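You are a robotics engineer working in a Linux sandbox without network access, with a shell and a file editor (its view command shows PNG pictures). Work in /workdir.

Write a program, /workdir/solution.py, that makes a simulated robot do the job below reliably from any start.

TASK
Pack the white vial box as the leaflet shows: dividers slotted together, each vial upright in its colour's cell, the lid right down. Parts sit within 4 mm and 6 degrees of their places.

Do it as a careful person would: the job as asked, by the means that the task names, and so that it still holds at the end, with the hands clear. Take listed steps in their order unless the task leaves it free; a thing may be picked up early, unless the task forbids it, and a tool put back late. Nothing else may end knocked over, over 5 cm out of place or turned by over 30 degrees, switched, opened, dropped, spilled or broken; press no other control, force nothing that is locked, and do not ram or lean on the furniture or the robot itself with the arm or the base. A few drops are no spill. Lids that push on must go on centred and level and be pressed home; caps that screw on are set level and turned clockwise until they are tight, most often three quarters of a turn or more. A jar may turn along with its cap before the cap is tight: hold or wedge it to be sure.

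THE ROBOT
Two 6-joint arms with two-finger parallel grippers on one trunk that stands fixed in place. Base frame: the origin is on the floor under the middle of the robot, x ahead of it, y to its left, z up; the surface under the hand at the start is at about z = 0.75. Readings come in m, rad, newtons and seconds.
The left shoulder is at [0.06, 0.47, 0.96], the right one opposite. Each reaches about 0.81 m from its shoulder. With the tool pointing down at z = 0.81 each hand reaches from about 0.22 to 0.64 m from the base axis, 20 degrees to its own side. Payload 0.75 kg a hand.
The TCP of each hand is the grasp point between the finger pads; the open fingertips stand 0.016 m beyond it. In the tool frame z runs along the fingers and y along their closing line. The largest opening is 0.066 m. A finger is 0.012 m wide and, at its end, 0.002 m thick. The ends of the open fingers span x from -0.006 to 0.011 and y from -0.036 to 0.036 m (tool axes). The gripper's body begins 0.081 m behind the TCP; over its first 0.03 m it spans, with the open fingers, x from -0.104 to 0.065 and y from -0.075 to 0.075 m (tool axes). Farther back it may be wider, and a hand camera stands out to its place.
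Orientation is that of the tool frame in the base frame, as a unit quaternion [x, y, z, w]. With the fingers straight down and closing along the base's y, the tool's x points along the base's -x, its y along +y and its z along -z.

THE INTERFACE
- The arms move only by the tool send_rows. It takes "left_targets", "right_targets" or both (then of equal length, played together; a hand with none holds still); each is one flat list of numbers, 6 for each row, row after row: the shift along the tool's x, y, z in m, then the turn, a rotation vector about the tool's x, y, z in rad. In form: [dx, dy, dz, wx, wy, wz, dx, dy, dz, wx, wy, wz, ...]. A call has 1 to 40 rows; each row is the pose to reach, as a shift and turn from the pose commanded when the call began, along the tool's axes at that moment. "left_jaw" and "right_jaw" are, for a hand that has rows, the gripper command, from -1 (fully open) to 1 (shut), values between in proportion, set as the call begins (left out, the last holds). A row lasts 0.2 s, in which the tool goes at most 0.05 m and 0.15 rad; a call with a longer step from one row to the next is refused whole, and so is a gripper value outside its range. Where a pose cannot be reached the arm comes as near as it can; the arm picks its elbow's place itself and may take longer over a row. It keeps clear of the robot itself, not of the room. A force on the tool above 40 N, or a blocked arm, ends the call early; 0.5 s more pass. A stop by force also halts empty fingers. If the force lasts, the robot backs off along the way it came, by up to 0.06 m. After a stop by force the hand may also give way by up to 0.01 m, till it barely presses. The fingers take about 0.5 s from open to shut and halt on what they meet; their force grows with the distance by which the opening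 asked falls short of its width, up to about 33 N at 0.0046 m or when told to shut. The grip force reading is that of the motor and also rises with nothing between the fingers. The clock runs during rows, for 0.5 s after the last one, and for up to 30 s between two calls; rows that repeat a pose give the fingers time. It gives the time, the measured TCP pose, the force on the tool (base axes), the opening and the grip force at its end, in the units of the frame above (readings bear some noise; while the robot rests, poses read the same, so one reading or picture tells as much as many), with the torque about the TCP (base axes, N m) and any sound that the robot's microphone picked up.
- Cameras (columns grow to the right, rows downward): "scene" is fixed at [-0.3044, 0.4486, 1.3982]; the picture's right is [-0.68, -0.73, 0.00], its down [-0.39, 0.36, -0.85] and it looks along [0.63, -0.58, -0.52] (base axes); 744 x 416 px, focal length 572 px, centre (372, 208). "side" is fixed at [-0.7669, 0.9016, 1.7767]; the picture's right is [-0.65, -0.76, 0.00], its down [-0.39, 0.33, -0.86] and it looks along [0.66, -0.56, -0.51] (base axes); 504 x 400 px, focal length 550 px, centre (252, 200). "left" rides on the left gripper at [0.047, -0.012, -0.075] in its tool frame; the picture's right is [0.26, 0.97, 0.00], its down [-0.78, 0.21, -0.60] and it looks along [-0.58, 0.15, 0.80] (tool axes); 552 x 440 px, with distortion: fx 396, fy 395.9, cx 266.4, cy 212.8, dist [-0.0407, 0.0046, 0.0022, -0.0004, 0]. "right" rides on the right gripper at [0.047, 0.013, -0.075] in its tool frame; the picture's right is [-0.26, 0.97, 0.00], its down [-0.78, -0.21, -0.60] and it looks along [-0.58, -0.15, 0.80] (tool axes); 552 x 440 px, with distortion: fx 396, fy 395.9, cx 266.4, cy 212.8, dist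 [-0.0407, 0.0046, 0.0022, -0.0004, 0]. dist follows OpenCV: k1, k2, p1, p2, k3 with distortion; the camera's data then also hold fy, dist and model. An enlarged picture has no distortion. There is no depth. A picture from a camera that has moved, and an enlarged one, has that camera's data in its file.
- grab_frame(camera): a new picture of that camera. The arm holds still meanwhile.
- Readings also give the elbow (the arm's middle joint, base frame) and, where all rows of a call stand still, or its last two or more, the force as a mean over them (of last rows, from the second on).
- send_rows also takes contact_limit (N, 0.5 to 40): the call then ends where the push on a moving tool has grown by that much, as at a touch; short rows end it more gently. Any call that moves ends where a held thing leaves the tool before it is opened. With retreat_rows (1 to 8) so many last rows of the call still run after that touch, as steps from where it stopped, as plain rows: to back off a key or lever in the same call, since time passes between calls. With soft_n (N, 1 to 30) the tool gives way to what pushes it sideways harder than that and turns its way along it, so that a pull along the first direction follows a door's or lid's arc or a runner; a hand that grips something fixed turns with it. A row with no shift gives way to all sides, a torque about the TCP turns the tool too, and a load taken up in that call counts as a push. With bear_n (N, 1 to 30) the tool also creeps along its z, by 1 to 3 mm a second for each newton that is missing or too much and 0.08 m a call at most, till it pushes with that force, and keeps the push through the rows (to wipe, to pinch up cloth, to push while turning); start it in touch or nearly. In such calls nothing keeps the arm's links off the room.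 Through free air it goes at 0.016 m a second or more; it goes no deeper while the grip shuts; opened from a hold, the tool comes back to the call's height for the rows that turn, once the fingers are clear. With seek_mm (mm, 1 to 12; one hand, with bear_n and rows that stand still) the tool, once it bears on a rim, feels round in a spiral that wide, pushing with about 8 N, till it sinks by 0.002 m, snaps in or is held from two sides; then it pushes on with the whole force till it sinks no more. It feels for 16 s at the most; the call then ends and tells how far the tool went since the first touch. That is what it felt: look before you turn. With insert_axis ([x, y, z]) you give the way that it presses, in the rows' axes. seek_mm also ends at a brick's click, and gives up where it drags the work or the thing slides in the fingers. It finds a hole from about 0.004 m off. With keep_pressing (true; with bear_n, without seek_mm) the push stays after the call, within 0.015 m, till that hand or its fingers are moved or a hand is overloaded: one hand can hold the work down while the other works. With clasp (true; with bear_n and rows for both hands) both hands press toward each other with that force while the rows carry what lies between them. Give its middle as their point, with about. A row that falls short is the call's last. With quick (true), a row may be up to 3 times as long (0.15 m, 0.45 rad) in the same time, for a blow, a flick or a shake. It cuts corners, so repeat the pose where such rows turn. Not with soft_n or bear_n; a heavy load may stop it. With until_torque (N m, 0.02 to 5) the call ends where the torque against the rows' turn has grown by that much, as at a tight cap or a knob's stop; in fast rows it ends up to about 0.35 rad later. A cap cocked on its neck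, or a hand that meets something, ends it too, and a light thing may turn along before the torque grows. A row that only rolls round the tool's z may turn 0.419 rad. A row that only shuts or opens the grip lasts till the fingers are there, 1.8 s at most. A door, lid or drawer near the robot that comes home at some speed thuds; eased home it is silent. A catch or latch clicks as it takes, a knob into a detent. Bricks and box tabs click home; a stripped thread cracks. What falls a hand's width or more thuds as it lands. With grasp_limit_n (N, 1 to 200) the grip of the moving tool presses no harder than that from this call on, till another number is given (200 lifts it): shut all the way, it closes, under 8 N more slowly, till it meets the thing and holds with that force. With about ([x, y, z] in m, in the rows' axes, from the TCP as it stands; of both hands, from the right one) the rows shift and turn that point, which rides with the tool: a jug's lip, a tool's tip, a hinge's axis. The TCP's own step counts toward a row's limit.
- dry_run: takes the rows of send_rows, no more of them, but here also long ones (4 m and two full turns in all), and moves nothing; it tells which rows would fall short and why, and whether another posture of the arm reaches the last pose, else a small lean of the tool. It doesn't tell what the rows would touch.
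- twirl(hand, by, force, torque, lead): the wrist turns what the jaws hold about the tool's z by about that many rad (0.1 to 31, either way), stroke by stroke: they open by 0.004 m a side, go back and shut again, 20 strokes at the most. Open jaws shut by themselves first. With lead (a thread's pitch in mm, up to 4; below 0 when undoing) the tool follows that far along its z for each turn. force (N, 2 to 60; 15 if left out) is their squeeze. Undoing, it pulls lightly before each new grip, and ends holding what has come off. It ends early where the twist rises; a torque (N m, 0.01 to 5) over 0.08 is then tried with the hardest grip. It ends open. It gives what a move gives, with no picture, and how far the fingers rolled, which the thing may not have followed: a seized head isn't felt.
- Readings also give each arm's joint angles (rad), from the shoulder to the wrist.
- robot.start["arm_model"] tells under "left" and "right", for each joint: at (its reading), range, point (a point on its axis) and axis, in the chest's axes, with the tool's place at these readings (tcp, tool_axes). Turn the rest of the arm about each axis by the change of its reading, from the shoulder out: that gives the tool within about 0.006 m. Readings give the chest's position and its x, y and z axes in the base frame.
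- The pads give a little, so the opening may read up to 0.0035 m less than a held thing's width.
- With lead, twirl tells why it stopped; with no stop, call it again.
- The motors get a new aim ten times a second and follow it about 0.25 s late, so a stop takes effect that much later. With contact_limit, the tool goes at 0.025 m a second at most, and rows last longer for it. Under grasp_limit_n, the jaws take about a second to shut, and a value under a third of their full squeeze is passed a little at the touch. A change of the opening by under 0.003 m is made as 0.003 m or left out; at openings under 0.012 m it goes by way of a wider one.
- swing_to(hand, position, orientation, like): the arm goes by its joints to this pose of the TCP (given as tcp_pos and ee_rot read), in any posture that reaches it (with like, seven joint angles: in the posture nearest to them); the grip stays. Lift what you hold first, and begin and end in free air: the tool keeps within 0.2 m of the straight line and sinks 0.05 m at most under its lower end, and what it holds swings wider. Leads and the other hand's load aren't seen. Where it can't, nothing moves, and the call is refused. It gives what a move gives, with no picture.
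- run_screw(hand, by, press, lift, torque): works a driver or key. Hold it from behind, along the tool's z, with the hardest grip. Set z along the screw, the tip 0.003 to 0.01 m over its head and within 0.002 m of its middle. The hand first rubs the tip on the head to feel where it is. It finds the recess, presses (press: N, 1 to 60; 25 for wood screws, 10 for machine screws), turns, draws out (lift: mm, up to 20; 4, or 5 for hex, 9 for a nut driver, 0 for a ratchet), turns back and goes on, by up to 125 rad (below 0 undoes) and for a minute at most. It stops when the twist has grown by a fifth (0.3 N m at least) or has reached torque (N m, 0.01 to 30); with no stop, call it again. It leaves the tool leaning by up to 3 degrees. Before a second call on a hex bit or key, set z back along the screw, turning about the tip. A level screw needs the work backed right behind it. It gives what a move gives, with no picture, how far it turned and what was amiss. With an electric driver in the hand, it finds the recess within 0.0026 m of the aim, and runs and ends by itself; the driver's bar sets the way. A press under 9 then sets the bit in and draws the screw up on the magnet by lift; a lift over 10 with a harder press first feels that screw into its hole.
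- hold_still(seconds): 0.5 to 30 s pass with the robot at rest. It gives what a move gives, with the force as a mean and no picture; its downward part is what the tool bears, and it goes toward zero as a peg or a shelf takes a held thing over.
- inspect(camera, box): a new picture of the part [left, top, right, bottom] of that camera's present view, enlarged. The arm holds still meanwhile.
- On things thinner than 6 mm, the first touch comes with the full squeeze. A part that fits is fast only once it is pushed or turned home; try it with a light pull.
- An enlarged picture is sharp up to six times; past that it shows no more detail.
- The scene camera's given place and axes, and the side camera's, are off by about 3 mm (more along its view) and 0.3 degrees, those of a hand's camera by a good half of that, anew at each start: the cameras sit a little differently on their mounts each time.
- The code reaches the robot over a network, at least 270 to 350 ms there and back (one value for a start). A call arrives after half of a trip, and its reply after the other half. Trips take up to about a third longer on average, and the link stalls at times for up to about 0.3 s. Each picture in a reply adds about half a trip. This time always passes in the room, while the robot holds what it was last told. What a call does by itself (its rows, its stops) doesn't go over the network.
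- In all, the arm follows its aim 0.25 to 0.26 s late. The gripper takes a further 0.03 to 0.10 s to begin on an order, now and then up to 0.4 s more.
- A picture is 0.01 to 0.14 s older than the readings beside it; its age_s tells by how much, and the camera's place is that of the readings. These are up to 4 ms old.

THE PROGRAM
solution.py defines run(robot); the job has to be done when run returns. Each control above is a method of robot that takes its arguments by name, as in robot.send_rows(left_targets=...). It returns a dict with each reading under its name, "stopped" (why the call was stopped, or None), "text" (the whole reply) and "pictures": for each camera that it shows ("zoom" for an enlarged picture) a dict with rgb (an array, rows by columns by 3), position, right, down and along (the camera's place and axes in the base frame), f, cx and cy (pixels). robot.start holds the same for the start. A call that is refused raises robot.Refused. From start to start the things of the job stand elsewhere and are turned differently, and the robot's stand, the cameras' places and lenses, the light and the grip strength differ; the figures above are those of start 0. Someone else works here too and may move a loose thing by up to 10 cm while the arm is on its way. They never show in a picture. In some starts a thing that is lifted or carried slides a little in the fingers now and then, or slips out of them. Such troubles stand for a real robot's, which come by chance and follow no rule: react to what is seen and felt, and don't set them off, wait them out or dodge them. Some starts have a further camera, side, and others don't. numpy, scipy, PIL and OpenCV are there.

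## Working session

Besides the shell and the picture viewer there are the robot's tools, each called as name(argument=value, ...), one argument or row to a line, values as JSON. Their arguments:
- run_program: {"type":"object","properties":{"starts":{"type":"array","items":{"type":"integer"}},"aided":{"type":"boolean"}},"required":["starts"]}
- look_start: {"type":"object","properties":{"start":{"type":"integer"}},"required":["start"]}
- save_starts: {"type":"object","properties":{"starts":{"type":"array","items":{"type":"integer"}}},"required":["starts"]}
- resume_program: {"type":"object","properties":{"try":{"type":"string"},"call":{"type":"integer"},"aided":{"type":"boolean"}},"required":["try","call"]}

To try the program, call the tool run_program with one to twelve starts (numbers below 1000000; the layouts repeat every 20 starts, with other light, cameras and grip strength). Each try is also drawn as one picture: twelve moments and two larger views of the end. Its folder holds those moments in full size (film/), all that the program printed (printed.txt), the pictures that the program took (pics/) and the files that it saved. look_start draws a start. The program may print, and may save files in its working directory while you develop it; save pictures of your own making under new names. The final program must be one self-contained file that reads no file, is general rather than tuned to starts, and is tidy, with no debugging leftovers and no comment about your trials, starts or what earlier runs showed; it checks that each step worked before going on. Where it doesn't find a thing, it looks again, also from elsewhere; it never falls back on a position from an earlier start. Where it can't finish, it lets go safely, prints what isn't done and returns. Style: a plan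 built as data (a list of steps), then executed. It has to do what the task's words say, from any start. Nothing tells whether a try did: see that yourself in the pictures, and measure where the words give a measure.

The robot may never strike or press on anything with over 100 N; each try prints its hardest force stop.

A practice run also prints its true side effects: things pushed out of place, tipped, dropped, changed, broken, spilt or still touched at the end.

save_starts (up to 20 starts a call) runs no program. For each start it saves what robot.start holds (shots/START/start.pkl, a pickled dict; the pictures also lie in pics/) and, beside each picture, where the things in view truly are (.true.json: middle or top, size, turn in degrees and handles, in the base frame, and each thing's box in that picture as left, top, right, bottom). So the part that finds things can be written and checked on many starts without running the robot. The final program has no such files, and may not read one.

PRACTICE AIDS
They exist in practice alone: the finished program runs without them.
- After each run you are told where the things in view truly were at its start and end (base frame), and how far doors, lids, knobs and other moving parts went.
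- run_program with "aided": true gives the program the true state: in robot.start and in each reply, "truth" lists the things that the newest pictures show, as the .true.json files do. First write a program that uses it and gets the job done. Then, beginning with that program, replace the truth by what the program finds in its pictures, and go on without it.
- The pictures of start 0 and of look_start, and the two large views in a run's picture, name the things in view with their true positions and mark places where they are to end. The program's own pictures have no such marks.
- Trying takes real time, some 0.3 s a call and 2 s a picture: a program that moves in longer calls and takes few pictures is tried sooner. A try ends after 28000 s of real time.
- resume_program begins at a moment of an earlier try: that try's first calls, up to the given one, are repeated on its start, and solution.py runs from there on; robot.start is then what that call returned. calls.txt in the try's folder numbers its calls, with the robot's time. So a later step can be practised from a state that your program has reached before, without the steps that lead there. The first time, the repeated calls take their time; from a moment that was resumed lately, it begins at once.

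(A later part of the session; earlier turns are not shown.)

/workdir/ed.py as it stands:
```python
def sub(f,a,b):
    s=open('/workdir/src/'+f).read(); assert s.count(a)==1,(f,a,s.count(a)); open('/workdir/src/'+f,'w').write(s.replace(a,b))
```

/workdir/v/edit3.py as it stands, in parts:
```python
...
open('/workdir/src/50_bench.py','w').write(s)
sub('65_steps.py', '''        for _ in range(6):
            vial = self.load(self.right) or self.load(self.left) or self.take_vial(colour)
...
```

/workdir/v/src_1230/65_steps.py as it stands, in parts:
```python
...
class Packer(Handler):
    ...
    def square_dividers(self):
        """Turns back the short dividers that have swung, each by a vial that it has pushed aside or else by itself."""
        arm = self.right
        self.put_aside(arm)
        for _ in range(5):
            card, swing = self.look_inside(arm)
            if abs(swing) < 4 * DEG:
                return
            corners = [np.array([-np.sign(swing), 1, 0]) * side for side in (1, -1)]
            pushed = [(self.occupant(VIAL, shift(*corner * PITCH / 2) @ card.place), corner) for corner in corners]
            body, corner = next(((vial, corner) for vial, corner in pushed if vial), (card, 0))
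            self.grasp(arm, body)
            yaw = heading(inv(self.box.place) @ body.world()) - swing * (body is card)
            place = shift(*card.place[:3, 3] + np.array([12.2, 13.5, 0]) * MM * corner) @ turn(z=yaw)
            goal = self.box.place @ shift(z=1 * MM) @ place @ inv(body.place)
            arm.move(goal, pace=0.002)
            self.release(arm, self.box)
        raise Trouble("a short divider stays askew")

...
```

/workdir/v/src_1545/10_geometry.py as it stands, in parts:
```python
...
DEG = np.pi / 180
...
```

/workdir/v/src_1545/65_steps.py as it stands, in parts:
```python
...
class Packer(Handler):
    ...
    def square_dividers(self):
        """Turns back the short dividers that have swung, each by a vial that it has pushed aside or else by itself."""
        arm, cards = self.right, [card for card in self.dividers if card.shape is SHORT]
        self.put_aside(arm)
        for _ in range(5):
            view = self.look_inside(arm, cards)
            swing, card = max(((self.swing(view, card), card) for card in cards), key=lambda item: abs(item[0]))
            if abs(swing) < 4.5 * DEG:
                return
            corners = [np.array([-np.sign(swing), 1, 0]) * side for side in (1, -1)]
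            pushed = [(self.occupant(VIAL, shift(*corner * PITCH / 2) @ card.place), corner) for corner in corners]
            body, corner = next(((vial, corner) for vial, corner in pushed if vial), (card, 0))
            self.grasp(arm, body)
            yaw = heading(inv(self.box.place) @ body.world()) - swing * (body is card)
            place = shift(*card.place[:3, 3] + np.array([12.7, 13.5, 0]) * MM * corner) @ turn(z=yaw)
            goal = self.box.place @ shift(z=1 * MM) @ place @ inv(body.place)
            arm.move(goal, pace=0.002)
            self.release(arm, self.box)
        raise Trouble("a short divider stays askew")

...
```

```bash
cd /workdir; cat dbg.py | head -120; for s in 70 64 71 79; do echo "--- $s"; grep -n "INSIDE\|PRINT\|SEARCH\|STOPPED" runs/039_start$s/log.txt; done
```

```text
# ---- development only: logs and overlays
import pickle, time, traceback
np.set_printoptions(precision=1, suppress=True, linewidth=200)
_LOG = open('log.txt', 'w'); _S = np.diag(spread(1, 1, 1, 1)); _N = [0]; _T = {'t': 0, 'calls': 0, 'packer': None, 'quiet': 0, 'pics': 0}
def log(*a): print(f"[{_T['calls']:3d} {_T['t']:5.0f}]", *a, file=_LOG, flush=True)
_NAMES = {BOX: 'box', HOLDER: 'holder', STAND: 'stand', LID: 'lid', VIAL: 'vial', LONG: 'long', SHORT: 'short', LYING: 'lying'}
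def _draw(view, probes):
    if not hasattr(view, '_im'):
        _N[0] += 1; view._n = _N[0]
        view._im = np.clip(view.rgb[..., ::-1] * 170. / np.percentile(view.rgb, 90), 0, 255).astype(np.uint8).copy()
        self = _T['packer']
        state = [(_NAMES[b.shape], b.world(), b.colour, 'hand' if self.carrier(b) else _NAMES.get(b.parent and b.parent.shape), None) for b in self.things()]
        view._state = dict(state=state, hand=view.hand.place, mount=view.mount, gap=view.arm.gap, f=view.f, centre=view.centre, call=_T['calls'])
        pickle.dump(view._state, open(f'o{view._n:02d}.pkl', 'wb'))
    for p in probes:
        if p.view is view:
            for u, h in zip(p.pixels * 16, p.hits):
                cv2.circle(view._im, (int(u[0]), int(u[1])), 22, (0, 255, 0) if h > .4 else (0, 0, 255), -1, cv2.LINE_AA, 4)
    cv2.imwrite(f'o{view._n:02d}.jpg', view._im)
_fit = fit
def fit(views, doubts, *a, **k):
    before = {b: b.place.copy() for b in doubts}
    if _T['quiet'] or not _T['packer']: return _fit(views, doubts, *a, **k)
    _draw(views[0], [])
    probes = _fit(views, doubts, *a, **k); _draw(views[0], probes)
    for b in doubts:
        held = _T['packer'].carrier(b)
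        log(f'  o{views[0]._n:02d}', views[0].arm.side[0], _NAMES[b.shape], 'HELD' * bool(held), to_step(inv(before[b]) @ b.place) / _S, f'ev {evidence(b):.2f} weak {weakest(b):.2f} n', b.samples.round().astype(int))
    return probes
_search = Bench.search
def _s(self, find, last=None):
    _T['quiet'] += 1; log('SEARCH', find.__name__)
    try: _search(self, find, last)
    finally: _T['quiet'] -= 1
    if last or find.__name__ == 'find_vials':
        for b in self.things(): log('    ', _NAMES[b.shape], b.colour, (b.world()[:3, 3] * 1000), round(heading(b.world()) / DEG), round(evidence(b), 2))
Bench.search = _s
_glide = Arm.glide
def glide(self, goal, point=(0, 0, 0), *a, **k):
    m = _glide(self, goal, point, *a, **k)
    log('  glide z', round(apply(self.place, point)[2] * 1000 - 750, 1), 'miss', m / MM, 'rot', to_step(inv(self.place) @ goal)[3:] / DEG, 'F', np.array(_T['last'][self.side + '_ft_force'])); return m
Arm.glide = glide
_grip = Arm.grip
def grip(self, gap, *a, **k):
    _grip(self, gap, *a, **k); log('  grip', self.side[0], round(gap * 1000, 1), '->', round(self.gap * 1000, 2), _T['last'][self.side + '_grasp_force'])
Arm.grip = grip
_move = Arm.move
def move(self, *goals, **k):
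    _move(self, *goals, **k); log('  move', self.side[0], (goals[-1][:3, 3] * 1000).round(), 'lean', round(lean(goals[-1] @ DOWN) / DEG), 'miss', (goals[-1] - self.place)[:3, 3] / MM, to_step(inv(self.place) @ goals[-1])[3:] / DEG, 'gap', round(self.gap * 1000, 2))
Arm.move = move
_cs = Packer.check_seat
def check_seat(self, body, seat):
    log('SEAT', _NAMES[body.shape], (body.place - seat)[:3, 3] / MM, 'lean', round(lean(body.place) / DEG, 1), f'ev {evidence(body):.2f}'); _cs(self, body, seat)
Packer.check_seat = check_seat
class _Spy:
    def __init__(s, r): s.r = r; s.start = r.start; s.Refused = r.Refused
    def __getattr__(s, n):
        def call(**k):
            r = getattr(s.r, n)(**k); _T['calls'] += 1; _T['t'] = r.get('time_s', _T['t'])
            if 'left_ft_force' in r: _T['last'] = r
            if r.get('stopped'): log('STOPPED', r['stopped'])
            for line in r['text'].splitlines():
                if any(w in line.lower() for w in ('sound', 'click', 'thud', 'heard')): log('SOUND', line[:200])
            return r
        return call
_run = run; _print = print
def print(*a, **k):
    if 'file' not in k: log('PRINT', *a)
    _print(*a, **k)
_co = carry_out
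_FIELDS = ('offset', 'mount', 'plain_mount', 'aim', 'way', 'synced', 'joints', 'read', 'gap')
def _dump(P, name):
    T = P.things(); nodes = [P.left.hand, P.right.hand] + T
    pickle.dump(dict(call=_T['calls'], arms=[{k: getattr(a, k) for k in _FIELDS} for a in P.arms],
                     bodies=[(_NAMES[b.shape], b.place, b.parent and nodes.index(b.parent), b.colour, b.home[0] and nodes.index(b.home[0]), b.home[1]) for b in T]),
                open(f"state_{name.replace(' ', '_')}.pkl", 'wb'))
def _load(robot, folder, name):
    d = pickle.load(open(f"/workdir/runs/{folder}/state_{name.replace(' ', '_')}.pkl", 'rb'))
    robot.start = pickle.load(open(f'/workdir/runs/{folder}/state0.pkl', 'rb')); P = Packer(robot); shapes = {v: k for k, v in _NAMES.items()}
    for a, f in zip(P.arms, d['arms']):
        a.__dict__.update(f); a.hand.shape = hand_shape(round(a.gap, 4)); a.locate(a.read, a.joints)
    T = [Body(shapes[b[0]], b[1], colour=b[3]) for b in d['bodies']]; nodes = [P.left.hand, P.right.hand] + T
    for t, b in zip(T, d['bodies']): t.parent = None if b[2] is None else nodes[b[2]]; t.home = (None if b[4] is None else nodes[b[4]], b[5])
    P.box, P.stand, P.holder, P.lid = T[:4]; P.dividers, P.vials = T[4:8], T[8:]; _T['packer'] = P; _T['calls'] = d['call']
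    pickle.dump(robot.start, open('state0.pkl', 'wb'))
    return P
def carry_out(packer, name, *a):
    if not _T['calls']: pickle.dump({k: v for k, v in packer.left.robot.start.items()}, open('state0.pkl', 'wb'))
    if packer.vials: _dump(packer, name)
    _T['packer'] = packer; log('====', name); return _co(packer, name, *a)
_sw = Packer.swing
def swing(self, view, card):
    _T['quiet'] += 1
    try: r = _sw(self, view, card)
    finally: _T['quiet'] -= 1
    log(f'INSIDE o{view._n} x {card.place[0, 3] / MM:.1f} swing {r / DEG:.1f}'); return r
Packer.swing = swing
def run(robot):
    try: _run(_Spy(robot))
    except Exception: log('CRASH', traceback.format_exc()); raise
    log('cpu', time.process_time())
--- 70
2:[  0     0] SEARCH calibrate_right
5:[ 37    67] SEARCH calibrate_left
8:[ 50    96] SEARCH find_holder
10:[ 50    96] SEARCH find_lid
12:[ 50    96] SEARCH find_vials
708:[652  1072] INSIDE o67 x 0.3 swing 4.5
709:[652  1072] INSIDE o67 x 27.3 swing 0.0
710:[652  1072] INSIDE o67 x -26.8 swing 0.0
732:[667  1097] INSIDE o69 x 0.3 swing 1.8
733:[667  1097] INSIDE o69 x 27.0 swing -4.4
734:[667  1097] INSIDE o69 x -26.6 swing 0.2
779:[705  1162] PRINT The box is packed.
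--- 64
2:[  0     0] SEARCH calibrate_right
5:[ 37    67] SEARCH calibrate_left
8:[ 86   149] SEARCH find_holder
10:[ 86   149] SEARCH find_lid
12:[ 86   149] SEARCH find_vials
740:[720  1170] INSIDE o67 x 27.1 swing -0.7
741:[720  1170] INSIDE o67 x 0.3 swing -2.1
742:[720  1170] INSIDE o67 x -26.8 swing 1.9
784:[756  1232] PRINT The box is packed.
--- 71
2:[  0     0] SEARCH calibrate_right
5:[ 37    67] SEARCH calibrate_left
8:[ 50    94] SEARCH find_holder
10:[ 50    94] SEARCH find_lid
12:[ 50    94] SEARCH find_vials
141:[157   301] PRINT short divider 2: the divider sticks 22 mm above its place
884:[834  1378] INSIDE o81 x -0.5 swing -0.0
885:[834  1378] INSIDE o81 x 26.2 swing -0.3
886:[834  1378] INSIDE o81 x -27.4 swing 0.1
963:[905  1492] PRINT The box is packed.
--- 79
2:[  0     0] SEARCH calibrate_right
5:[ 37    58] SEARCH calibrate_left
8:[ 50    88] SEARCH find_holder
10:[ 50    88] SEARCH find_lid
12:[ 50    88] SEARCH find_vials
451:[431   712] PRINT green vial 1: the green vial is not where it was
453:[464   759] SEARCH find_vials
477:[468   776] INSIDE o45 x 0.7 swing 0.1
478:[468   776] INSIDE o45 x -26.3 swing -0.6
479:[468   776] INSIDE o45 x 27.8 swing 0.0
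770:[726  1213] INSIDE o72 x 0.6 swing 0.0
771:[726  1213] INSIDE o72 x -26.4 swing -0.6
772:[726  1213] INSIDE o72 x 27.9 swing 0.1
820:[767  1283] PRINT The box is packed.
```

View /workdir/runs/039_start79/film.png

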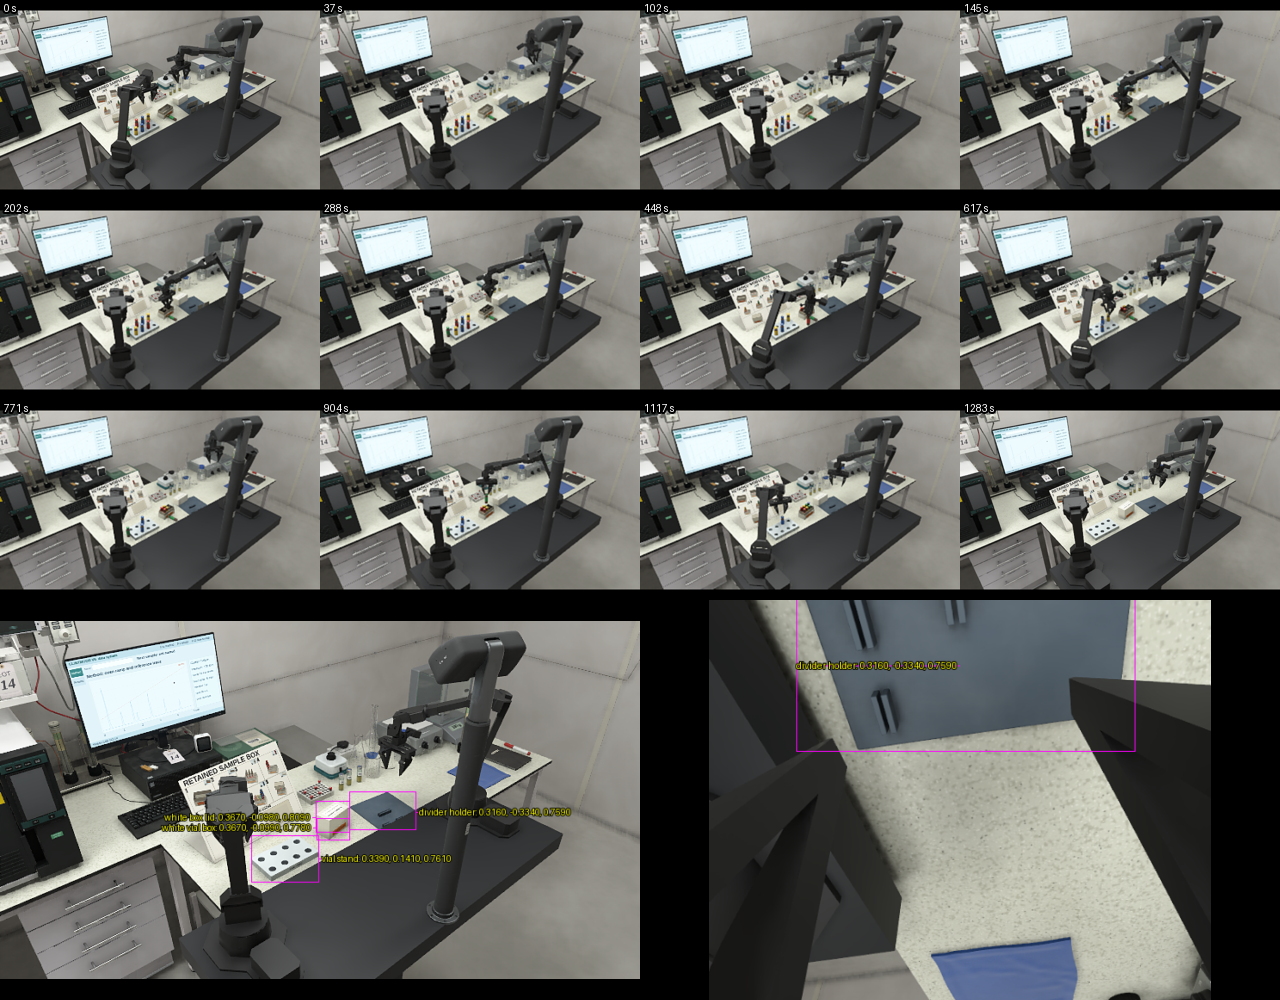

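```bash
cd /workdir && sed -n 430,482p runs/039_start79/log.txt; echo ------; sed -n 700,740p runs/039_start70/log.txt; echo -----; sed -n 112,175p runs/039_start71/log.txt; for s in 60 61 62 68 69 73 74 75; do grep "INSIDE" runs/039_start$s/log.txt | awk '{printf "%s ", $NF} END {print ""}'; done
```

```text
[412   686]   glide z 59.6 miss [0.8 0.7 0.5] rot [-0.   0.1 -0.1] F [0.7 0.5 0.7]
[413   688]   glide z 47.7 miss [-0.2 -0.8 -0.6] rot [ 0.1  0.  -0.1] F [0.  0.5 1.8]
[414   690]   glide z 33.0 miss [ 0.2 -0.1  0.1] rot [ 0.1  0.  -0.2] F [0.3 1.2 2. ]
[415   691]   glide z 17.7 miss [-0.3 -0.2  0.4] rot [ 0.2  0.1 -0.1] F [0.7 0.1 2.3]
[416   693]   glide z 5.3 miss [ 0.   0.  -0.2] rot [ 0.1  0.1 -0.2] F [ 0.1 -0.4  1.7]
[417   694]   grip r 31.5 -> 31.7 0.0
[418   696]   move r [353. -92. 859.] lean 1 miss [ 0.3 -1.6  1.2] [-0.1 -0.1 -0.1] gap 31.7
[419   697]   move r [352. -90. 866.] lean 1 miss [-0.7 -0.6  0.7] [ 0. -0.  0.] gap 31.7
[420   699]   move r [342. -82. 890.] lean 0 miss [-1.1 -1.2 -1. ] [ 0.  -0.2  0.1] gap 65.9
[422   700]   o39 r box  [ 0.3 -0.3  0.7  0.   0.  -0. ] ev 0.71 weak 0.66 n [229  85  19]
[422   700]   o39 r long  [ 0. -0.  0.  0. -0.  0.] ev 0.59 weak 0.20 n [25  1  5]
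[422   700]   o39 r short  [-0.  -0.   0.   0.  -0.   0.1] ev 0.22 weak 0.17 n [5 1 0]
[422   700]   o39 r short  [-0.   0.  -0.  -0.  -0.1  0. ] ev 0.32 weak 0.16 n [9 1 0]
[422   700]   o39 r short  [-0.   0.  -0.  -0.1 -0.  -0.1] ev 0.62 weak 0.15 n [31  1  7]
[424   703]   o40 r vial  [-0.5 -0.2  0.7 -0.1 -0.   0. ] ev 0.56 weak 0.62 n [37 35  8]
[424   703] SEAT vial [ 0.1 -0.3  0.7] lean 0.1 ev 0.56
[424   703] ==== green vial 1
[425   706]   move r [304. -94. 866.] lean 0 miss [-1.6 -1.8  0.6] [ 0.3  0.1 -0.2] gap 65.9
[427   708]   o41 r lying  [ 4.4  0.1  0.1 -0.   0.2  2. ] ev 0.31 weak 0.30 n [20 10  7]
[429   710]   o42 r lying  [ 4.6  0.1 -0.4  0.   0.1  1.8] ev 0.38 weak 0.28 n [18  5  3]
[431   712]   o43 r lying  [-0.1  0.   0.1  0.   0.1  0.3] ev 0.31 weak 0.33 n [20 10  7]
[431   712] PRINT green vial 1: the green vial is not where it was
[464   759]   o44 r stand  [ 0.9  0.8 -0.4 -0.1 -0.   0.2] ev 0.74 weak 0.71 n [220 143   0]
[464   759] SEARCH find_vials
[464   759]      box None [ 365.3 -100.1  750.7] -81 0.71
[464   759]      stand None [340.3 140.6 749.6] 90 0.64
[464   759]      holder None [ 314.3 -334.6  749.5] -96 0.66
[464   759]      lid None [ 421.2 -298.8  754.3] 97 0.5
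[464   759]      long None [ 365.1 -100.2  753.9] -81 0.59
[464   759]      short None [365.1 -99.8 753.6] 9 0.22
[464   759]      short None [360.9 -73.8 754. ] 8 0.32
[464   759]      short None [ 369.4 -127.4  754.1] 9 0.62
[464   759]      vial red [372.2 -57.9 753.8] -36 0.56
[464   759]      vial yellow [349.8 -88.9 753.8] -36 0.56
[464   759]      vial red [345.5 -62.2 753.8] -36 0.57
[464   759]      vial yellow [376.4 -84.6 753.8] -36 0.61
[464   759]      vial blue [373.  115.8 754. ] 0 0.0
[464   759]      vial blue [309.  166.8 754. ] 0 0.0
[464   759]      vial green [346.  251.8 750. ] 0 0.0
[464   759]      lying green [293.7 -95.6 750. ] 9 0.4
[465   771]   move l [300. 340. 950.] lean 0 miss [-0.9  1.  -4.2] [-0.2  0.2 -0.1] gap 65.9
[466   774]   move r [ 357. -103.  885.] lean 20 miss [3.1 1.1 1.1] [-0.3 -0.1 -0.1] gap 65.9
[468   776]   o45 r box  [-0.2  0.4  0.3 -0.  -0.  -0.1] ev 0.77 weak 0.79 n [257  61   9]
[468   776]   o45 r vial  [ 0.3 -0.8  0.1  0.1 -0.1 -0. ] ev 0.63 weak 0.70 n [33 33  6]
[468   776]   o45 r vial  [ 0.2 -0.6  0.2 -0.2 -0.  -0. ] ev 0.59 weak 0.65 n [40 35  5]
[468   776]   o45 r vial  [ 0.3 -0.2  0.2 -0.  -0.2 -0. ] ev 0.61 weak 0.69 n [35 27  6]
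[468   776]   o45 r vial  [ 0.4 -0.4  0.2 -0.1  0.  -0. ] ev 0.57 weak 0.62 n [35 35  9]
[468   776] INSIDE o45 x 0.7 swing 0.1
[468   776] INSIDE o45 x -26.3 swing -0.6
[468   776] INSIDE o45 x 27.8 swing 0.0
[469   780]   move r [297. -95. 866.] lean 0 miss [ 0.2 -1.1  0.3] [-0.  -0.1  0.4] gap 65.9
[471   781]   o46 r lying  [-0.1 -0.1 -0.1  0.  -0.1  0.3] ev 0.56 weak 0.62 n [22 19 15]
[472   784]   move r [304. -94. 805.] lean 0 miss [-0.9 -0.  -0.5] [-0.1  0.1 -0.2] gap 39.7
------
[652  1072]   o67 r vial  [ 0.3 -0.2 -0.   0.1  0.2 -0. ] ev 0.61 weak 0.71 n [30 28  6]
[652  1072]   o67 r vial  [1.  0.1 0.1 0.1 0.3 0. ] ev 0.60 weak 0.67 n [32 32  9]
[652  1072]   o67 r vial  [ 0.3 -0.3  0.1  0.   0.1  0. ] ev 0.60 weak 0.63 n [33 31  9]
[652  1072]   o67 r vial  [ 0.1  0.   0.2 -0.2  0.1  0. ] ev 0.53 weak 0.57 n [37 35 10]
[652  1072]   o67 r vial  [-0.4  0.1  0.3 -0.1  0.1  0. ] ev 0.53 weak 0.55 n [35 36  9]
[652  1072]   o67 r vial  [ 1.1  0.3  0.1  0.1  0.2 -0. ] ev 0.60 weak 0.68 n [32 33  8]
[652  1072]   o67 r vial  [ 0.9  0.5  0.1 -0.1  0.1  0. ] ev 0.48 weak 0.43 n [27 16  3]
[652  1072]   o67 r vial  [ 1.2  0.1  0.  -0.1  0.1  0. ] ev 0.42 weak 0.47 n [12 13  3]
[652  1072] INSIDE o67 x 0.3 swing 4.5
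[652  1072] INSIDE o67 x 27.3 swing 0.0
[652  1072] INSIDE o67 x -26.8 swing 0.0
[653  1076]   move r [301. -41. 866.] lean 0 miss [-1.4  0.8  0.7] [-0.1 -0.1  0. ] gap 66.0
[655  1077]   o68 r vial  [-0.3  0.   0.8 -0.1  0.2  0. ] ev 0.59 weak 0.68 n [36 36  9]
[656  1080]   move r [307. -42. 865.] lean 0 miss [-1.9  0.4 -0.2] [-0.1  0.1 -0.1] gap 36.0
[657  1081]   glide z 93.1 miss [ 0.4 -0.  -0.8] rot [ 0.  -0.2 -0.1] F [0.8 0.5 1.6]
[658  1083]   glide z 84.4 miss [-0.3  0.1  0.9] rot [ 0.  -0.2 -0.1] F [1.1 0.9 2.6]
[659  1084]   glide z 78.2 miss [-0.4  0.3 -0.7] rot [ 0.  -0.1 -0.1] F [1.  1.  2.7]
[660  1086]   glide z 73.4 miss [-0.3  0.1 -0.6] rot [-0.1 -0.1  0. ] F [0.4 1.  2.4]
[661  1087]   grip r 0 -> 18.9 29.7
[662  1088]   move r [300. -42. 839.] lean 0 miss [-0.8 -0.3 -0.1] [-0.1 -0.1  0.1] gap 18.9
[663  1090]   grip r 31.5 -> 31.9 0.1
[664  1091]   move r [301. -42. 861.] lean 0 miss [-1.2  0.1  0.8] [0.1 0.2 0.1] gap 31.9
[665  1095]   move r [301. -44. 880.] lean 20 miss [-0.6  0.1  0.7] [-0.1  0.3 -0.3] gap 65.9
[667  1097]   o69 r box  [-0.2  0.2  0.1  0.2 -0.   0.1] ev 0.55 weak 0.47 n [184  19  12]
[667  1097]   o69 r vial  [ 0.2  0.   0.   0.1 -0.1  0. ] ev 0.56 weak 0.56 n [32 31  6]
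[667  1097]   o69 r vial  [ 0.   0.1  0.1  0.1 -0.  -0. ] ev 0.58 weak 0.64 n [34 35  9]
[667  1097]   o69 r vial  [-0.5 -0.   0.2  0.3 -0.   0. ] ev 0.57 weak 0.60 n [35 34  6]
[667  1097]   o69 r vial  [ 0.2 -0.5  0.1  0.2  0.2  0. ] ev 0.59 weak 0.62 n [36 42  5]
[667  1097]   o69 r vial  [-0.4  0.4 -0.  -0.2  0.1 -0. ] ev 0.59 weak 0.66 n [34 35  3]
[667  1097]   o69 r vial  [-0.1  0.2  0.2  0.1  0.1  0. ] ev 0.59 weak 0.66 n [36 36  9]
[667  1097]   o69 r vial  [ 0.2  0.1  0.  -0.  -0.1  0. ] ev 0.38 weak 0.49 n [ 9 12  3]
[667  1097]   o69 r vial  [-0.6 -0.1  0.  -0.   0.1 -0. ] ev 0.33 weak 0.33 n [ 7 12  6]
[667  1097] INSIDE o69 x 0.3 swing 1.8
[667  1097] INSIDE o69 x 27.0 swing -4.4
[667  1097] INSIDE o69 x -26.6 swing 0.2
[667  1097] ==== lid
[668  1103]   move r [ 468. -228.  865.] lean 4 miss [-1.6  2.1 -0.1] [ 0.1 -0.1 -0. ] gap 65.9
[670  1105]   o70 r lid  [-0.9 -1.6 -0.3  0.2  0.7 -0.2] ev 0.70 weak 0.73 n [115  35   0]
[671  1107]   move r [ 471. -233.  840.] lean 5 miss [-1.  -0.1 -0.1] [-0.1  0.1 -0.1] gap 65.9
[672  1108]   glide z 68.0 miss [-0.2  0.6 -0.7] rot [-0.1  0.1 -0.1] F [ 0.5 -0.1  1.1]
[673  1110]   glide z 59.7 miss [-0.2  0.1  0.6] rot [-0.1  0.1 -0. ] F [ 1.4 -0.5  2. ]
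-----
[133   260]   o10 r short  [0.  0.2 0.3 0.1 0.  0. ] ev 0.50 weak 0.28 n [29  2  0]
[133   260] SEAT short [ 0.2 -0.   0.3] lean 0.1 ev 0.50
[133   260] ==== short divider 2
[134   265]   move r [ 345. -313.  866.] lean 0 miss [-1.4  1.6 -1.2] [-0.4  0.1  0.2] gap 66.1
[136   267]   o11 r holder  [ 1.3 -0.4 -0.2  0.1 -0.  -0.1] ev 0.63 weak 0.70 n [60 10  0]
[136   267]   o11 r short  [ 0.4 -0.   0.   0.2  0.   0.1] ev 0.65 weak 0.35 n [28  3 29]
[137   269]   move r [ 351. -316.  837.] lean 0 miss [-0.3 -0.2  0.2] [-0.1  0.   0.1] gap 14.3
[138   270]   glide z 64.5 miss [0.7 0.  0.2] rot [-0.1  0.1  0.2] F [ 0.9 -0.3  2.2]
[139   272]   glide z 57.1 miss [ 0.3 -0.7  0.7] rot [0.  0.1 0.3] F [1.  0.6 2.2]
[140   273]   glide z 50.7 miss [-0.3 -0.3 -1.4] rot [0.2 0.2 0.2] F [1.1 1.7 2.3]
[141   274]   glide z 42.9 miss [ 0.5 -0.4  0.8] rot [0.1 0.2 0.2] F [1.1 1.3 1.4]
[142   275]   grip r 0 -> 1.0 27.3
[143   277]   move r [ 345. -313.  833.] lean 0 miss [ 0.  -0.8 -1.1] [ 0.  -0.1 -0.3] gap 1.0
[144   279]   move r [ 345. -313.  904.] lean 0 miss [ 1.6  0.8 -0.6] [-0.1 -0.1 -0.2] gap 1.0
[145   283]   move r [309. -24. 904.] lean 0 miss [0.2 0.6 0.1] [ 0.2  0.1 -0.3] gap 1.0
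[147   284]   o12 r short HELD [ 0.5  0.1  0.5  0.2 -0.3  0.1] ev 0.52 weak 0.41 n [10  7 21]
[147   284]   o12 r short HELD [ 0.4  0.2  1.   0.3 -0.4  0.1] ev 0.52 weak 0.41 n [10  7 21]
[147   284]   o12 r box  [ 0.1 -0.4 -0.   0.3 -0.1  0.1] ev 0.70 weak 0.64 n [164  88   5]
[147   284]   o12 r long  [-0.2  0.1  0.   0.  -0.1 -0.1] ev 0.64 weak 0.16 n [62  1 36]
[147   284]   o12 r short  [ 0.   0.2  0.  -0.1  0.  -0.1] ev 0.42 weak 0.21 n [29  1  0]
[148   287]   move r [309. -25. 881.] lean 9 miss [-0.6  0.  -1. ] [-0.3 -0.   0. ] gap 1.0
[149   288]   glide z 66.2 miss [ 0.4 -0.6 -0.4] rot [-0.4 -0.1  0.1] F [0.8 0.3 2.8]
[150   290]   glide z 59.1 miss [-0.5  0.1 -0.3] rot [-0.4 -0.1  0.2] F [0.6 0.6 2.6]
[151   291]   glide z 45.4 miss [ 0.3  0.6 -0.6] rot [-0.5  0.   0.2] F [1.2 0.2 2.3]
[152   295]   move r [306. -24. 848.] lean 0 miss [-0.4  1.6 -1. ] [ 0.  -0.1 -0.1] gap 1.0
[154   296]   o13 r box  [-1.4  1.5 -0.1  0.1 -0.   2. ] ev 0.62 weak 0.59 n [115  56   7]
[155   299]   move r [306. -22. 839.] lean 0 miss [ 0.5 -0.6  0.2] [-0.2 -0.1 -0.1] gap 1.0
[156   300]   glide z 32.6 miss [-0.4 -3.4 -2.7] rot [-0.7 -0.2  0.1] F [-1.  -1.1  1.4]
[157   301]   glide z 26.3 miss [-0.4 -3.2 -4.4] rot [-1.3 -0.4  0.4] F [2.3 3.2 7.3]
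[157   301] PRINT short divider 2: the divider sticks 22 mm above its place
[158   303]   move r [306. -20. 904.] lean 1 miss [ 1.2 -0.   0.9] [0.1 0.1 0.2] gap 1.0
[159   304]   move r [306. -22. 903.] lean 0 miss [-0.6  0.9 -1.4] [-0.2 -0.1  0.1] gap 1.0
[161   306]   o14 r short HELD [ 0.   0.   0.2  0.1 -0.   0. ] ev 0.51 weak 0.44 n [10  7 21]
[161   306]   o14 r short HELD [-0.1  0.1  0.6  0.  -0.1  0. ] ev 0.53 weak 0.44 n [10  7 21]
[161   306]   o14 r box  [ 0.3 -1.1  0.1  0.3 -0.2  0.3] ev 0.73 weak 0.73 n [171  91   5]
[161   306]   o14 r long  [-0.  -0.  -0.1  0.   0.2 -0. ] ev 0.66 weak 0.00 n [61  0 36]
[161   306]   o14 r short  [-0.   0.1  0.   0.1  0.   0. ] ev 0.41 weak 0.21 n [29  1  0]
[162   308]   move r [305. -23. 881.] lean 9 miss [-1.  -0.2 -1.7] [-0.3 -0.2  0. ] gap 1.0
[163   310]   glide z 66.4 miss [ 1.3 -0.  -0.5] rot [-0.4 -0.2  0.1] F [2.  1.8 2.5]
[164   311]   glide z 59.0 miss [ 0.6 -0.2 -0.1] rot [-0.5 -0.1  0.2] F [1.  0.9 2.7]
[165   313]   glide z 44.3 miss [-1.2  0.5  0.5] rot [-0.5 -0.1  0.4] F [1.2 0.7 1.5]
[166   317]   move r [303. -22. 848.] lean 0 miss [-0.1  1.3 -0.4] [ 0.1 -0.1 -0.1] gap 1.0
[168   318]   o15 r box  [-1.4  0.8 -0.3  0.   0.   1.2] ev 0.63 weak 0.61 n [117  55   7]
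[169   320]   move r [303. -21. 839.] lean 0 miss [ 0.2 -0.9 -0.6] [-0.4 -0.1 -0.2] gap 1.0
[170   322]   glide z 33.3 miss [-1.2 -3.8 -3.4] rot [-0.7 -0.2  0.1] F [0.1 0.2 2.7]
[171   323]   glide z 22.2 miss [ 0.1 -0.7 -0.3] rot [-0.7 -0.3  0.3] F [1.2 0.7 1.8]
[172   325]   glide z 13.5 miss [ 0.6 -0.5 -0.7] rot [-0.8 -0.3  0.4] F [0.7 1.2 2.5]
[173   326]   glide z 4.0 miss [ 0.4 -0.7 -0.2] rot [-0.9 -0.3  0.7] F [1.3 1.2 1.8]
[174   327]   grip r 13.1 -> 12.9 0.1
[175   329]   move r [302. -21. 829.] lean 1 miss [0.7 0.4 1.1] [0. 0. 0.] gap 12.9
[176   330]   move r [302. -21. 866.] lean 1 miss [0.9 0.2 0.8] [-0. -0. -0.] gap 12.9
[177   332]   move r [303. -20. 890.] lean 0 miss [ 0.5  1.8 -0.8] [ 0.2  0.1 -0.3] gap 66.1
[179   333]   o16 r box  [-0.6 -0.1 -0.  -0.1 -0.   0.1] ev 0.69 weak 0.62 n [170  53   8]
[179   333]   o16 r short  [-0.  -0.   0.3 -0.2 -0.   0.4] ev 0.41 weak 0.28 n [29  2  0]
[179   333] SEAT short [-0.   0.   0.3] lean 0.2 ev 0.41
[179   333] ==== short divider 3
[180   338]   move r [ 353. -248.  866.] lean 0 miss [-1.6  0.4 -1.7] [-0.5  0.1  0.2] gap 66.1
[182   340]   o17 r holder  [ 0.2 -0.2  0.9 -0.   0.1 -0.4] ev 0.71 weak 0.00 n [112   0   0]
[182   340]   o17 r short  [-0.1  0.1 -0.  -0.  -0.   0. ] ev 0.64 weak 0.41 n [28  3 29]
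[183   342]   move r [ 360. -250.  839.] lean 0 miss [-0.2  0.6  1. ] [ 0.2 -0.   0.3] gap 13.6
[184   343]   glide z 67.1 miss [-0.7 -0.4 -1.2] rot [0.2 0.  0.3] F [0.6 0.5 2.4]
[185   345]   glide z 58.9 miss [ 1.2 -0.9 -0. ] rot [0.3 0.1 0.4] F [0.8 1.  2. ]
[186   346]   glide z 50.0 miss [ 1.5 -0.   0.4] rot [0.4 0.1 0.3] F [1.5 1.5 2.1]
[187   348]   glide z 44.2 miss [1.1 0.6 0.7] rot [0.6 0.1 0.3] F [-0.9  0.   2.2]
-0.4 -0.6 -0.3 
-0.1 -0.3 -0.8 
-0.9 -0.5 -0.2 
-0.1 -0.2 -0.3 
0.3 0.9 -1.0 
-0.7 0.3 -1.0 
-0.3 0.2 -0.8 
0.1 0.4 -1.1 
```

```bash
cd /workdir && python3 - <<'E'
from ed import sub
sub('65_steps.py','if abs(swing) < 4.5 * DEG:','if abs(swing) < 4 * DEG:')
E
cat src/10_geometry.py src/20_shapes.py
```

```text
import dataclasses
import functools
import itertools

import cv2
import numpy as np
from scipy.linalg import block_diag
from scipy.ndimage import gaussian_filter1d
from scipy.optimize import least_squares
from scipy.spatial import ConvexHull
from scipy.spatial.transform import Rotation

MM = 0.001
DEG = np.pi / 180
UP = np.array([0.0, 0.0, 1.0])
TABLE = 0.75
OVERHEAD = TABLE + 0.1     # what is this high passes over all the things of the job
CRUISE = TABLE + 0.2       # height of a hand that looks about or waits
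TRUNK = 0.2, 0.865         # the hands keep ahead of this x or above this z, off the robot's platform


# ---------------------------------------------------------------- poses (4 x 4 matrices)

def pose(position=(0, 0, 0), axes=np.eye(3)):
    matrix = np.eye(4)
    matrix[:3, :3], matrix[:3, 3] = axes, position
    return matrix


def shift(x=0.0, y=0.0, z=0.0):
    return pose((x, y, z))


def turn(x=0.0, y=0.0, z=0.0):
    return pose(axes=Rotation.from_rotvec((x, y, z)).as_matrix())


def inv(matrix):
    return pose(-matrix[:3, :3].T @ matrix[:3, 3], matrix[:3, :3].T)


def from_step(step):
    return shift(*step[:3]) @ turn(*step[3:])


def to_step(matrix):
    return np.r_[matrix[:3, 3], Rotation.from_matrix(matrix[:3, :3]).as_rotvec()]


def apply(matrix, points):
    return np.asarray(points) @ matrix[:3, :3].T + matrix[:3, 3]


def unit(vectors):
    vectors = np.asarray(vectors, float)
    return vectors / np.maximum(np.linalg.norm(vectors, axis=-1, keepdims=True), 1e-12)


def square_up(axes):
    left, _, right = np.linalg.svd(axes)
    return left @ right


def heading(matrix):
    return np.arctan2(matrix[1, 0], matrix[0, 0])


def lean(matrix):
    return np.arccos(np.clip(matrix[2, 2], -1, 1))


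def levelled(matrix, height=TABLE):
    return shift(*matrix[:2, 3], height) @ turn(z=heading(matrix))


def wrap(angle, period=2 * np.pi):
    return (angle + period / 2) % period - period / 2


def spread(xy=0.0, z=0.0, tilt=0.0, yaw=0.0):
    """Doubt about a pose along and about its own axes, given in mm and degrees."""
    return np.diag(np.r_[np.broadcast_to(xy, 2) * MM, z * MM, np.broadcast_to(tilt, 2) * DEG, yaw * DEG])


def pivoted(doubt, point):
    """The same doubt with its turns about a point, not about the origin."""
    return np.vstack([doubt[:3] + np.cross(point, doubt[3:].T).T, doubt[3:]])


DOWN = pose(axes=np.diag([-1.0, 1.0, -1.0]))


# ---------------------------------------------------------------- shapes of the things

class Shape:
    """Straight edges to look for, and convex solids that hide what lies behind them. Built in mm."""

    def __init__(self):
        self.edges, self.solids, self.vertices = [], [], np.zeros((0, 3))

    def line(self, start, end, bright=(0, 0, 0), facing=(0, 0, 0)):
        """An edge; bright points to its lighter side, and it counts only as seen from facing."""
        start, end = np.array(start, float) * MM, np.array(end, float) * MM
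        count = max(1, round(np.linalg.norm(end - start) / (4 * MM)))
        for k in range(count):
            self.edges.append((start + (end - start) * (k + 0.5) / count, (end - start) * 0.42 / count, bright, facing))

    def frame(self, half_x, half_y, z, outward=0, upward=0, facing=(0, 0, 0)):
        """A level rectangle of edges."""
        for nx, ny in ((1, 0), (-1, 0), (0, 1), (0, -1)):
            middle, along = np.array([nx * half_x, ny * half_y, z]), np.array([ny * half_x, nx * half_y, 0])
            self.line(middle - along, middle + along, (nx * outward, ny * outward, upward), facing)

    def solid(self, corners):
        hull = ConvexHull(np.array(corners, float) * MM)
        self.solids.append(np.unique(hull.equations.round(7), axis=0))
        self.vertices = np.concatenate([self.vertices, hull.points])
        self.span = np.array([self.vertices.min(0), self.vertices.max(0)])
        self.corners = np.array(list(itertools.product(*self.span.T)))

    def block(self, xs, ys, zs):
        self.solid(list(itertools.product(xs, ys, zs)))

    def table(self):
        return [np.array(column, float) for column in zip(*self.edges)]

    def outline(self, eye=UP):
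        """Points on the edges, half the stretch that each stands for, and its lighter side."""
        points, along, bright, facing = self.table
        keep = ((eye - points) * facing).sum(1) >= 0
        return points[keep], along[keep], bright[keep]

    def distance(self, points):
        """About how far the nearest of the points is from the solids; below zero where one is inside."""
        return min((points @ planes[:, :3].T + planes[:, 3]).max(1).min(initial=1) for planes in self.solids)


class Box(Shape):
    """The open box. Its origin is under the middle of its floor, and its label looks along -y."""

    NAME = "box"
    INNER, NECK, OUTER = (53, 26), (55.1, 28.1), (58, 30.9)
    FLOOR, SHOULDER, TOP, HALF = 3.1, 34, 56, OUTER
    FRAMES = ((54, 27, TOP), (*OUTER, 0))

    def __init__(self):
        super().__init__()
        (ix, iy), (nx, ny), (ox, oy), top, bevel = self.INNER, self.NECK, self.OUTER, self.TOP, self.TOP - 2.05
        self.frame(ix, iy, top, outward=1)
        self.frame(ix + 0.9, iy + 0.9, top)
        self.frame(nx, ny, bevel)
        self.frame(nx, ny, self.SHOULDER, outward=1)
        self.frame(ox, oy, self.SHOULDER)
        self.frame(ox, oy, 0)
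        self.frame(ix, iy, self.SHOULDER, upward=-1)
        self.frame(ix, iy, self.FLOOR)
        for a, b in itertools.product((1, -1), repeat=2):
            self.line((a * nx, b * ny, self.SHOULDER), (a * nx, b * ny, bevel))
            self.line((a * ox, b * oy, 0), (a * ox, b * oy, self.SHOULDER))
        for a, z in ((1, 27), (-1, 6.8)):
            wall = ((0, 0), (0, top), (0.9, top), (2.1, bevel), (2.1, 0))
            self.solid([(a * (ix + out), y, height) for y in (-ny, ny) for out, height in wall])
            self.solid([(x, a * (iy + out), height) for x in (-nx, nx) for out, height in wall])
            self.block((a * ix, a * ox), (-oy, oy), (0, self.SHOULDER))
            self.block((-ox, ox), (a * iy, a * oy), (0, self.SHOULDER))
            self.line((a * 40.1, -31, 6.8), (a * 40.1, -31, 27), (a, 0, 0), (0, -1, 0))
            self.line((-40.1, -31, z), (40.1, -31, z), (0, 0, a), (0, -1, 0))


class Divider(Shape):
    """A card that stands on its origin, along x. The long one has slots up, a short one its slot down."""

    NAME = "divider"
    HEIGHT, HALF_THICK, SLOT = 50, 1.05, 1.4

    def __init__(self, half, slots_up):
        super().__init__()
        self.half = half * MM
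        top, thick, slot = self.HEIGHT, self.HALF_THICK, self.SLOT
        rim = [(half, 0), (half, top - 1.5), (half - 1.5, top)]
        for x in slots_up:
            rim += [(x + slot + 2.4, top), (x + slot, top - 3), (x + slot, 24.6),
                    (x - slot, 24.6), (x - slot, top - 3), (x - slot - 2.4, top)]
        rim += [(1.5 - half, top), (-half, top - 1.5), (-half, 0)]
        if not slots_up:
            rim += [(-slot, 0), (-slot, 25.3), (slot, 25.3), (slot, 0)]
        for ((xa, za), (xb, zb)), side in itertools.product(zip(rim, rim[1:] + rim[:1]), (1, -1)):
            upper = min(za, zb) >= top - 3
            self.line((xa, side * thick, za), (xb, side * thick, zb), (0, -side * upper, upper * 0.2))
        for (x, z), end, y in itertools.product((rim[0], *rim[:3]), (1, -1), (-0.6, 0, 0.6)):
            self.line((end * x, y - 0.4, z), (end * x, y + 0.4, z), facing=(end, 0, 0.2 * bool(z)))
        cuts, faces = [half + slot, *(slots_up or [0]), -half - slot], (-thick, thick)
        if slots_up:
            self.block((-half, half), faces, (0, 24.6))
        else:
            self.block((1.5 - half, half - 1.5), faces, (25.3, top))
        for right, left in zip(cuts, cuts[1:]):
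            self.block((left + slot, right - slot), faces, (0, top - 3))
            self.block((left + slot + 2.4, right - slot - 2.4), faces, (0, top))


class Crest(Shape):
    """The top edge alone of a short divider, which is all that shows of it between the vials."""

    def __init__(self):
        super().__init__()
        for y in (-Divider.HALF_THICK, Divider.HALF_THICK):
            self.line((-24, y, Divider.HEIGHT), (24, y, Divider.HEIGHT), (0, -y, 0))


class Holder(Shape):
    """The plate with a pair of rails for each divider: x, y and half the rails' length."""

    NAME = "divider holder"
    SEATS = ((-20, -10, 30), (-66, -75, 15.9), (0, -75, 15.9), (66, -75, 15.9))
    HALF, TOP = (100, 110), 5
    FRAMES = ((*HALF, TOP),)

    def __init__(self):
        super().__init__()
        self.block(*((-half, half) for half in self.HALF), (0, self.TOP - 0.6))
        self.frame(*self.HALF, self.TOP - 0.5, outward=1)
        for (x, y, half), side in itertools.product(self.SEATS, (1, -1)):
            near, far, top = y + side * 1.5, y + side * 6.4, self.TOP + 13.3
            self.block((x - half, x + half), (near, far), (self.TOP, top))
            for across, z in ((near, top), (far, top), (far, self.TOP)):
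                self.line((x - half, across, z), (x + half, across, z))


class Stand(Shape):
    """The block with holes that the vials stand in."""

    NAME = "vial stand"
    HALF, TOP, FLOOR = (100, 60), 22, 4
    FRAMES = ((*HALF, TOP),)
    HOLES = np.array(list(itertools.product((-75, -25, 25, 75), (-32, 32)))) * MM

    def __init__(self):
        super().__init__()
        x, y = self.HALF
        self.block((-x, x), (-y, y), (0, self.TOP))
        self.frame(x, y, self.TOP)
        self.frame(x, y, 0)


class Lid(Shape):
    """The lid, with its origin in the middle of its open side."""

    NAME = "lid"
    HALF, TOP = (58, 30.9), 51.1
    FRAMES = ((*HALF, TOP + 4), (*HALF, 4))

    def __init__(self):
        super().__init__()
        (x, y), top = self.HALF, self.TOP
        self.block((-x, x), (-y, y), (0, top))
        self.frame(x, y, top)
        self.frame(x, y, 0)
        self.frame(44.38, 20.38, top + 0.1, outward=1, facing=UP)
        self.frame(43.62, 19.62, top + 0.1, outward=-1, facing=UP)
        for a, b in itertools.product((1, -1), repeat=2):
            self.line((a * x, b * y, 0), (a * x, b * y, top))


class Vial(Shape):
    """A vial with its foot at a given pose. Its edges are rings, and its flanks as the eye sees them."""

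    NAME = "vial"
    RADIUS, CAP, HEIGHT = 11.2, 10.25, 78
    RINGS = ((4, 78.05, -1), (9.5, 78, 0), (CAP, 77.1, 0), (CAP, 69.5, 0), (RADIUS, 55.8, 0), (RADIUS, 19.5, 0),
             (11, 1.5, 0))
    FLANKS = ((11, (5, 9, 13, 17)), (RADIUS, range(22, 55, 4)), (CAP, (72, 75)))

    def __init__(self, foot):
        super().__init__()
        self.foot = foot
        angles = np.linspace(0, 2 * np.pi, 20, endpoint=False)
        around = np.c_[np.cos(angles), np.sin(angles), 0 * angles]
        for profile in (((11, 1), (11, 60), (8, 66)), ((self.CAP, 69.5), (self.CAP, 77.1), (9.5, 78))):
            self.solid(apply(foot, np.concatenate([around * radius + UP * z for radius, z in profile]) * MM) / MM)
        for (radius, z, bright), out in itertools.product(self.RINGS, around):
            self.edges.append(((out * radius + UP * z) * MM, np.cross(UP, out) * radius * 0.09 * MM, out * bright))

    def outline(self, eye=UP):
        eye, flanks = apply(inv(self.foot), eye), []
        for (radius, heights), side in itertools.product(self.FLANKS, (1, -1)):
            angle = np.arctan2(eye[1], eye[0]) + side * np.arccos(radius / max(radius, np.hypot(*eye[:2]) / MM))
            flanks += [(np.array([radius * np.cos(angle), radius * np.sin(angle), z]) * MM, UP * 1.5 * MM, 0 * UP)
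                       for z in heights]
        points, along, bright = (np.concatenate(parts) for parts in zip(self.table, zip(*flanks)))
        return apply(self.foot, points), along @ self.foot[:3, :3].T, bright @ self.foot[:3, :3].T


class Hand(Shape):
    """The fingers at an opening and the gripper's body, in the tool frame."""

    TIP, PAD = 15.6, 3.4

    def __init__(self, gap):
        super().__init__()
        self.fingers = []
        for side in (1, -1):
            tip, middle, root = (self.section(gap / MM, side, z) for z in (self.TIP, -20, -60))
            self.solid(tip + root)
            self.fingers.append(np.array(tip + root) * MM)
            for _ in range(3):
                self.line(tip[0], tip[1], (0, -side, 0))
            self.line(tip[0], middle[0], (-1, 0, 0))
            self.line(tip[2], middle[2], (0, side, 1))
            self.block((-30, 30), (side * (gap / MM / 2 + 3), side * (gap / MM / 2 + 42)), (-81, -43))
        self.block((-104, 30), (-75, 75), (-150, -81))
        self.block((30, 70), (-75, 75), (-150, -87))

    @classmethod
    def section(cls, gap, side, z):
        """The corners of a finger's cross-section."""
        up = (cls.TIP - z) / 35
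        back, front = -1.45 - 12.3 * up, 8.25 + 7 * up
        inner, outer = side * (gap / 2 + 3.3 * up), side * (gap / 2 + 2.3 + 15.4 * up)
        return [(back, inner, z), (front, inner, z), (front, outer, z), (back, outer, z)]


BOX, HOLDER, STAND, LID, CREST = Box(), Holder(), Stand(), Lid(), Crest()
LONG, SHORT = Divider(52.5, (27, 0, -27)), Divider(25.5, ())
VIAL, LYING = Vial(np.eye(4)), Vial(shift(-Vial.HEIGHT / 2 * MM, 0, Vial.RADIUS * MM) @ turn(y=np.pi / 2))
hand_shape = functools.cache(Hand)
```

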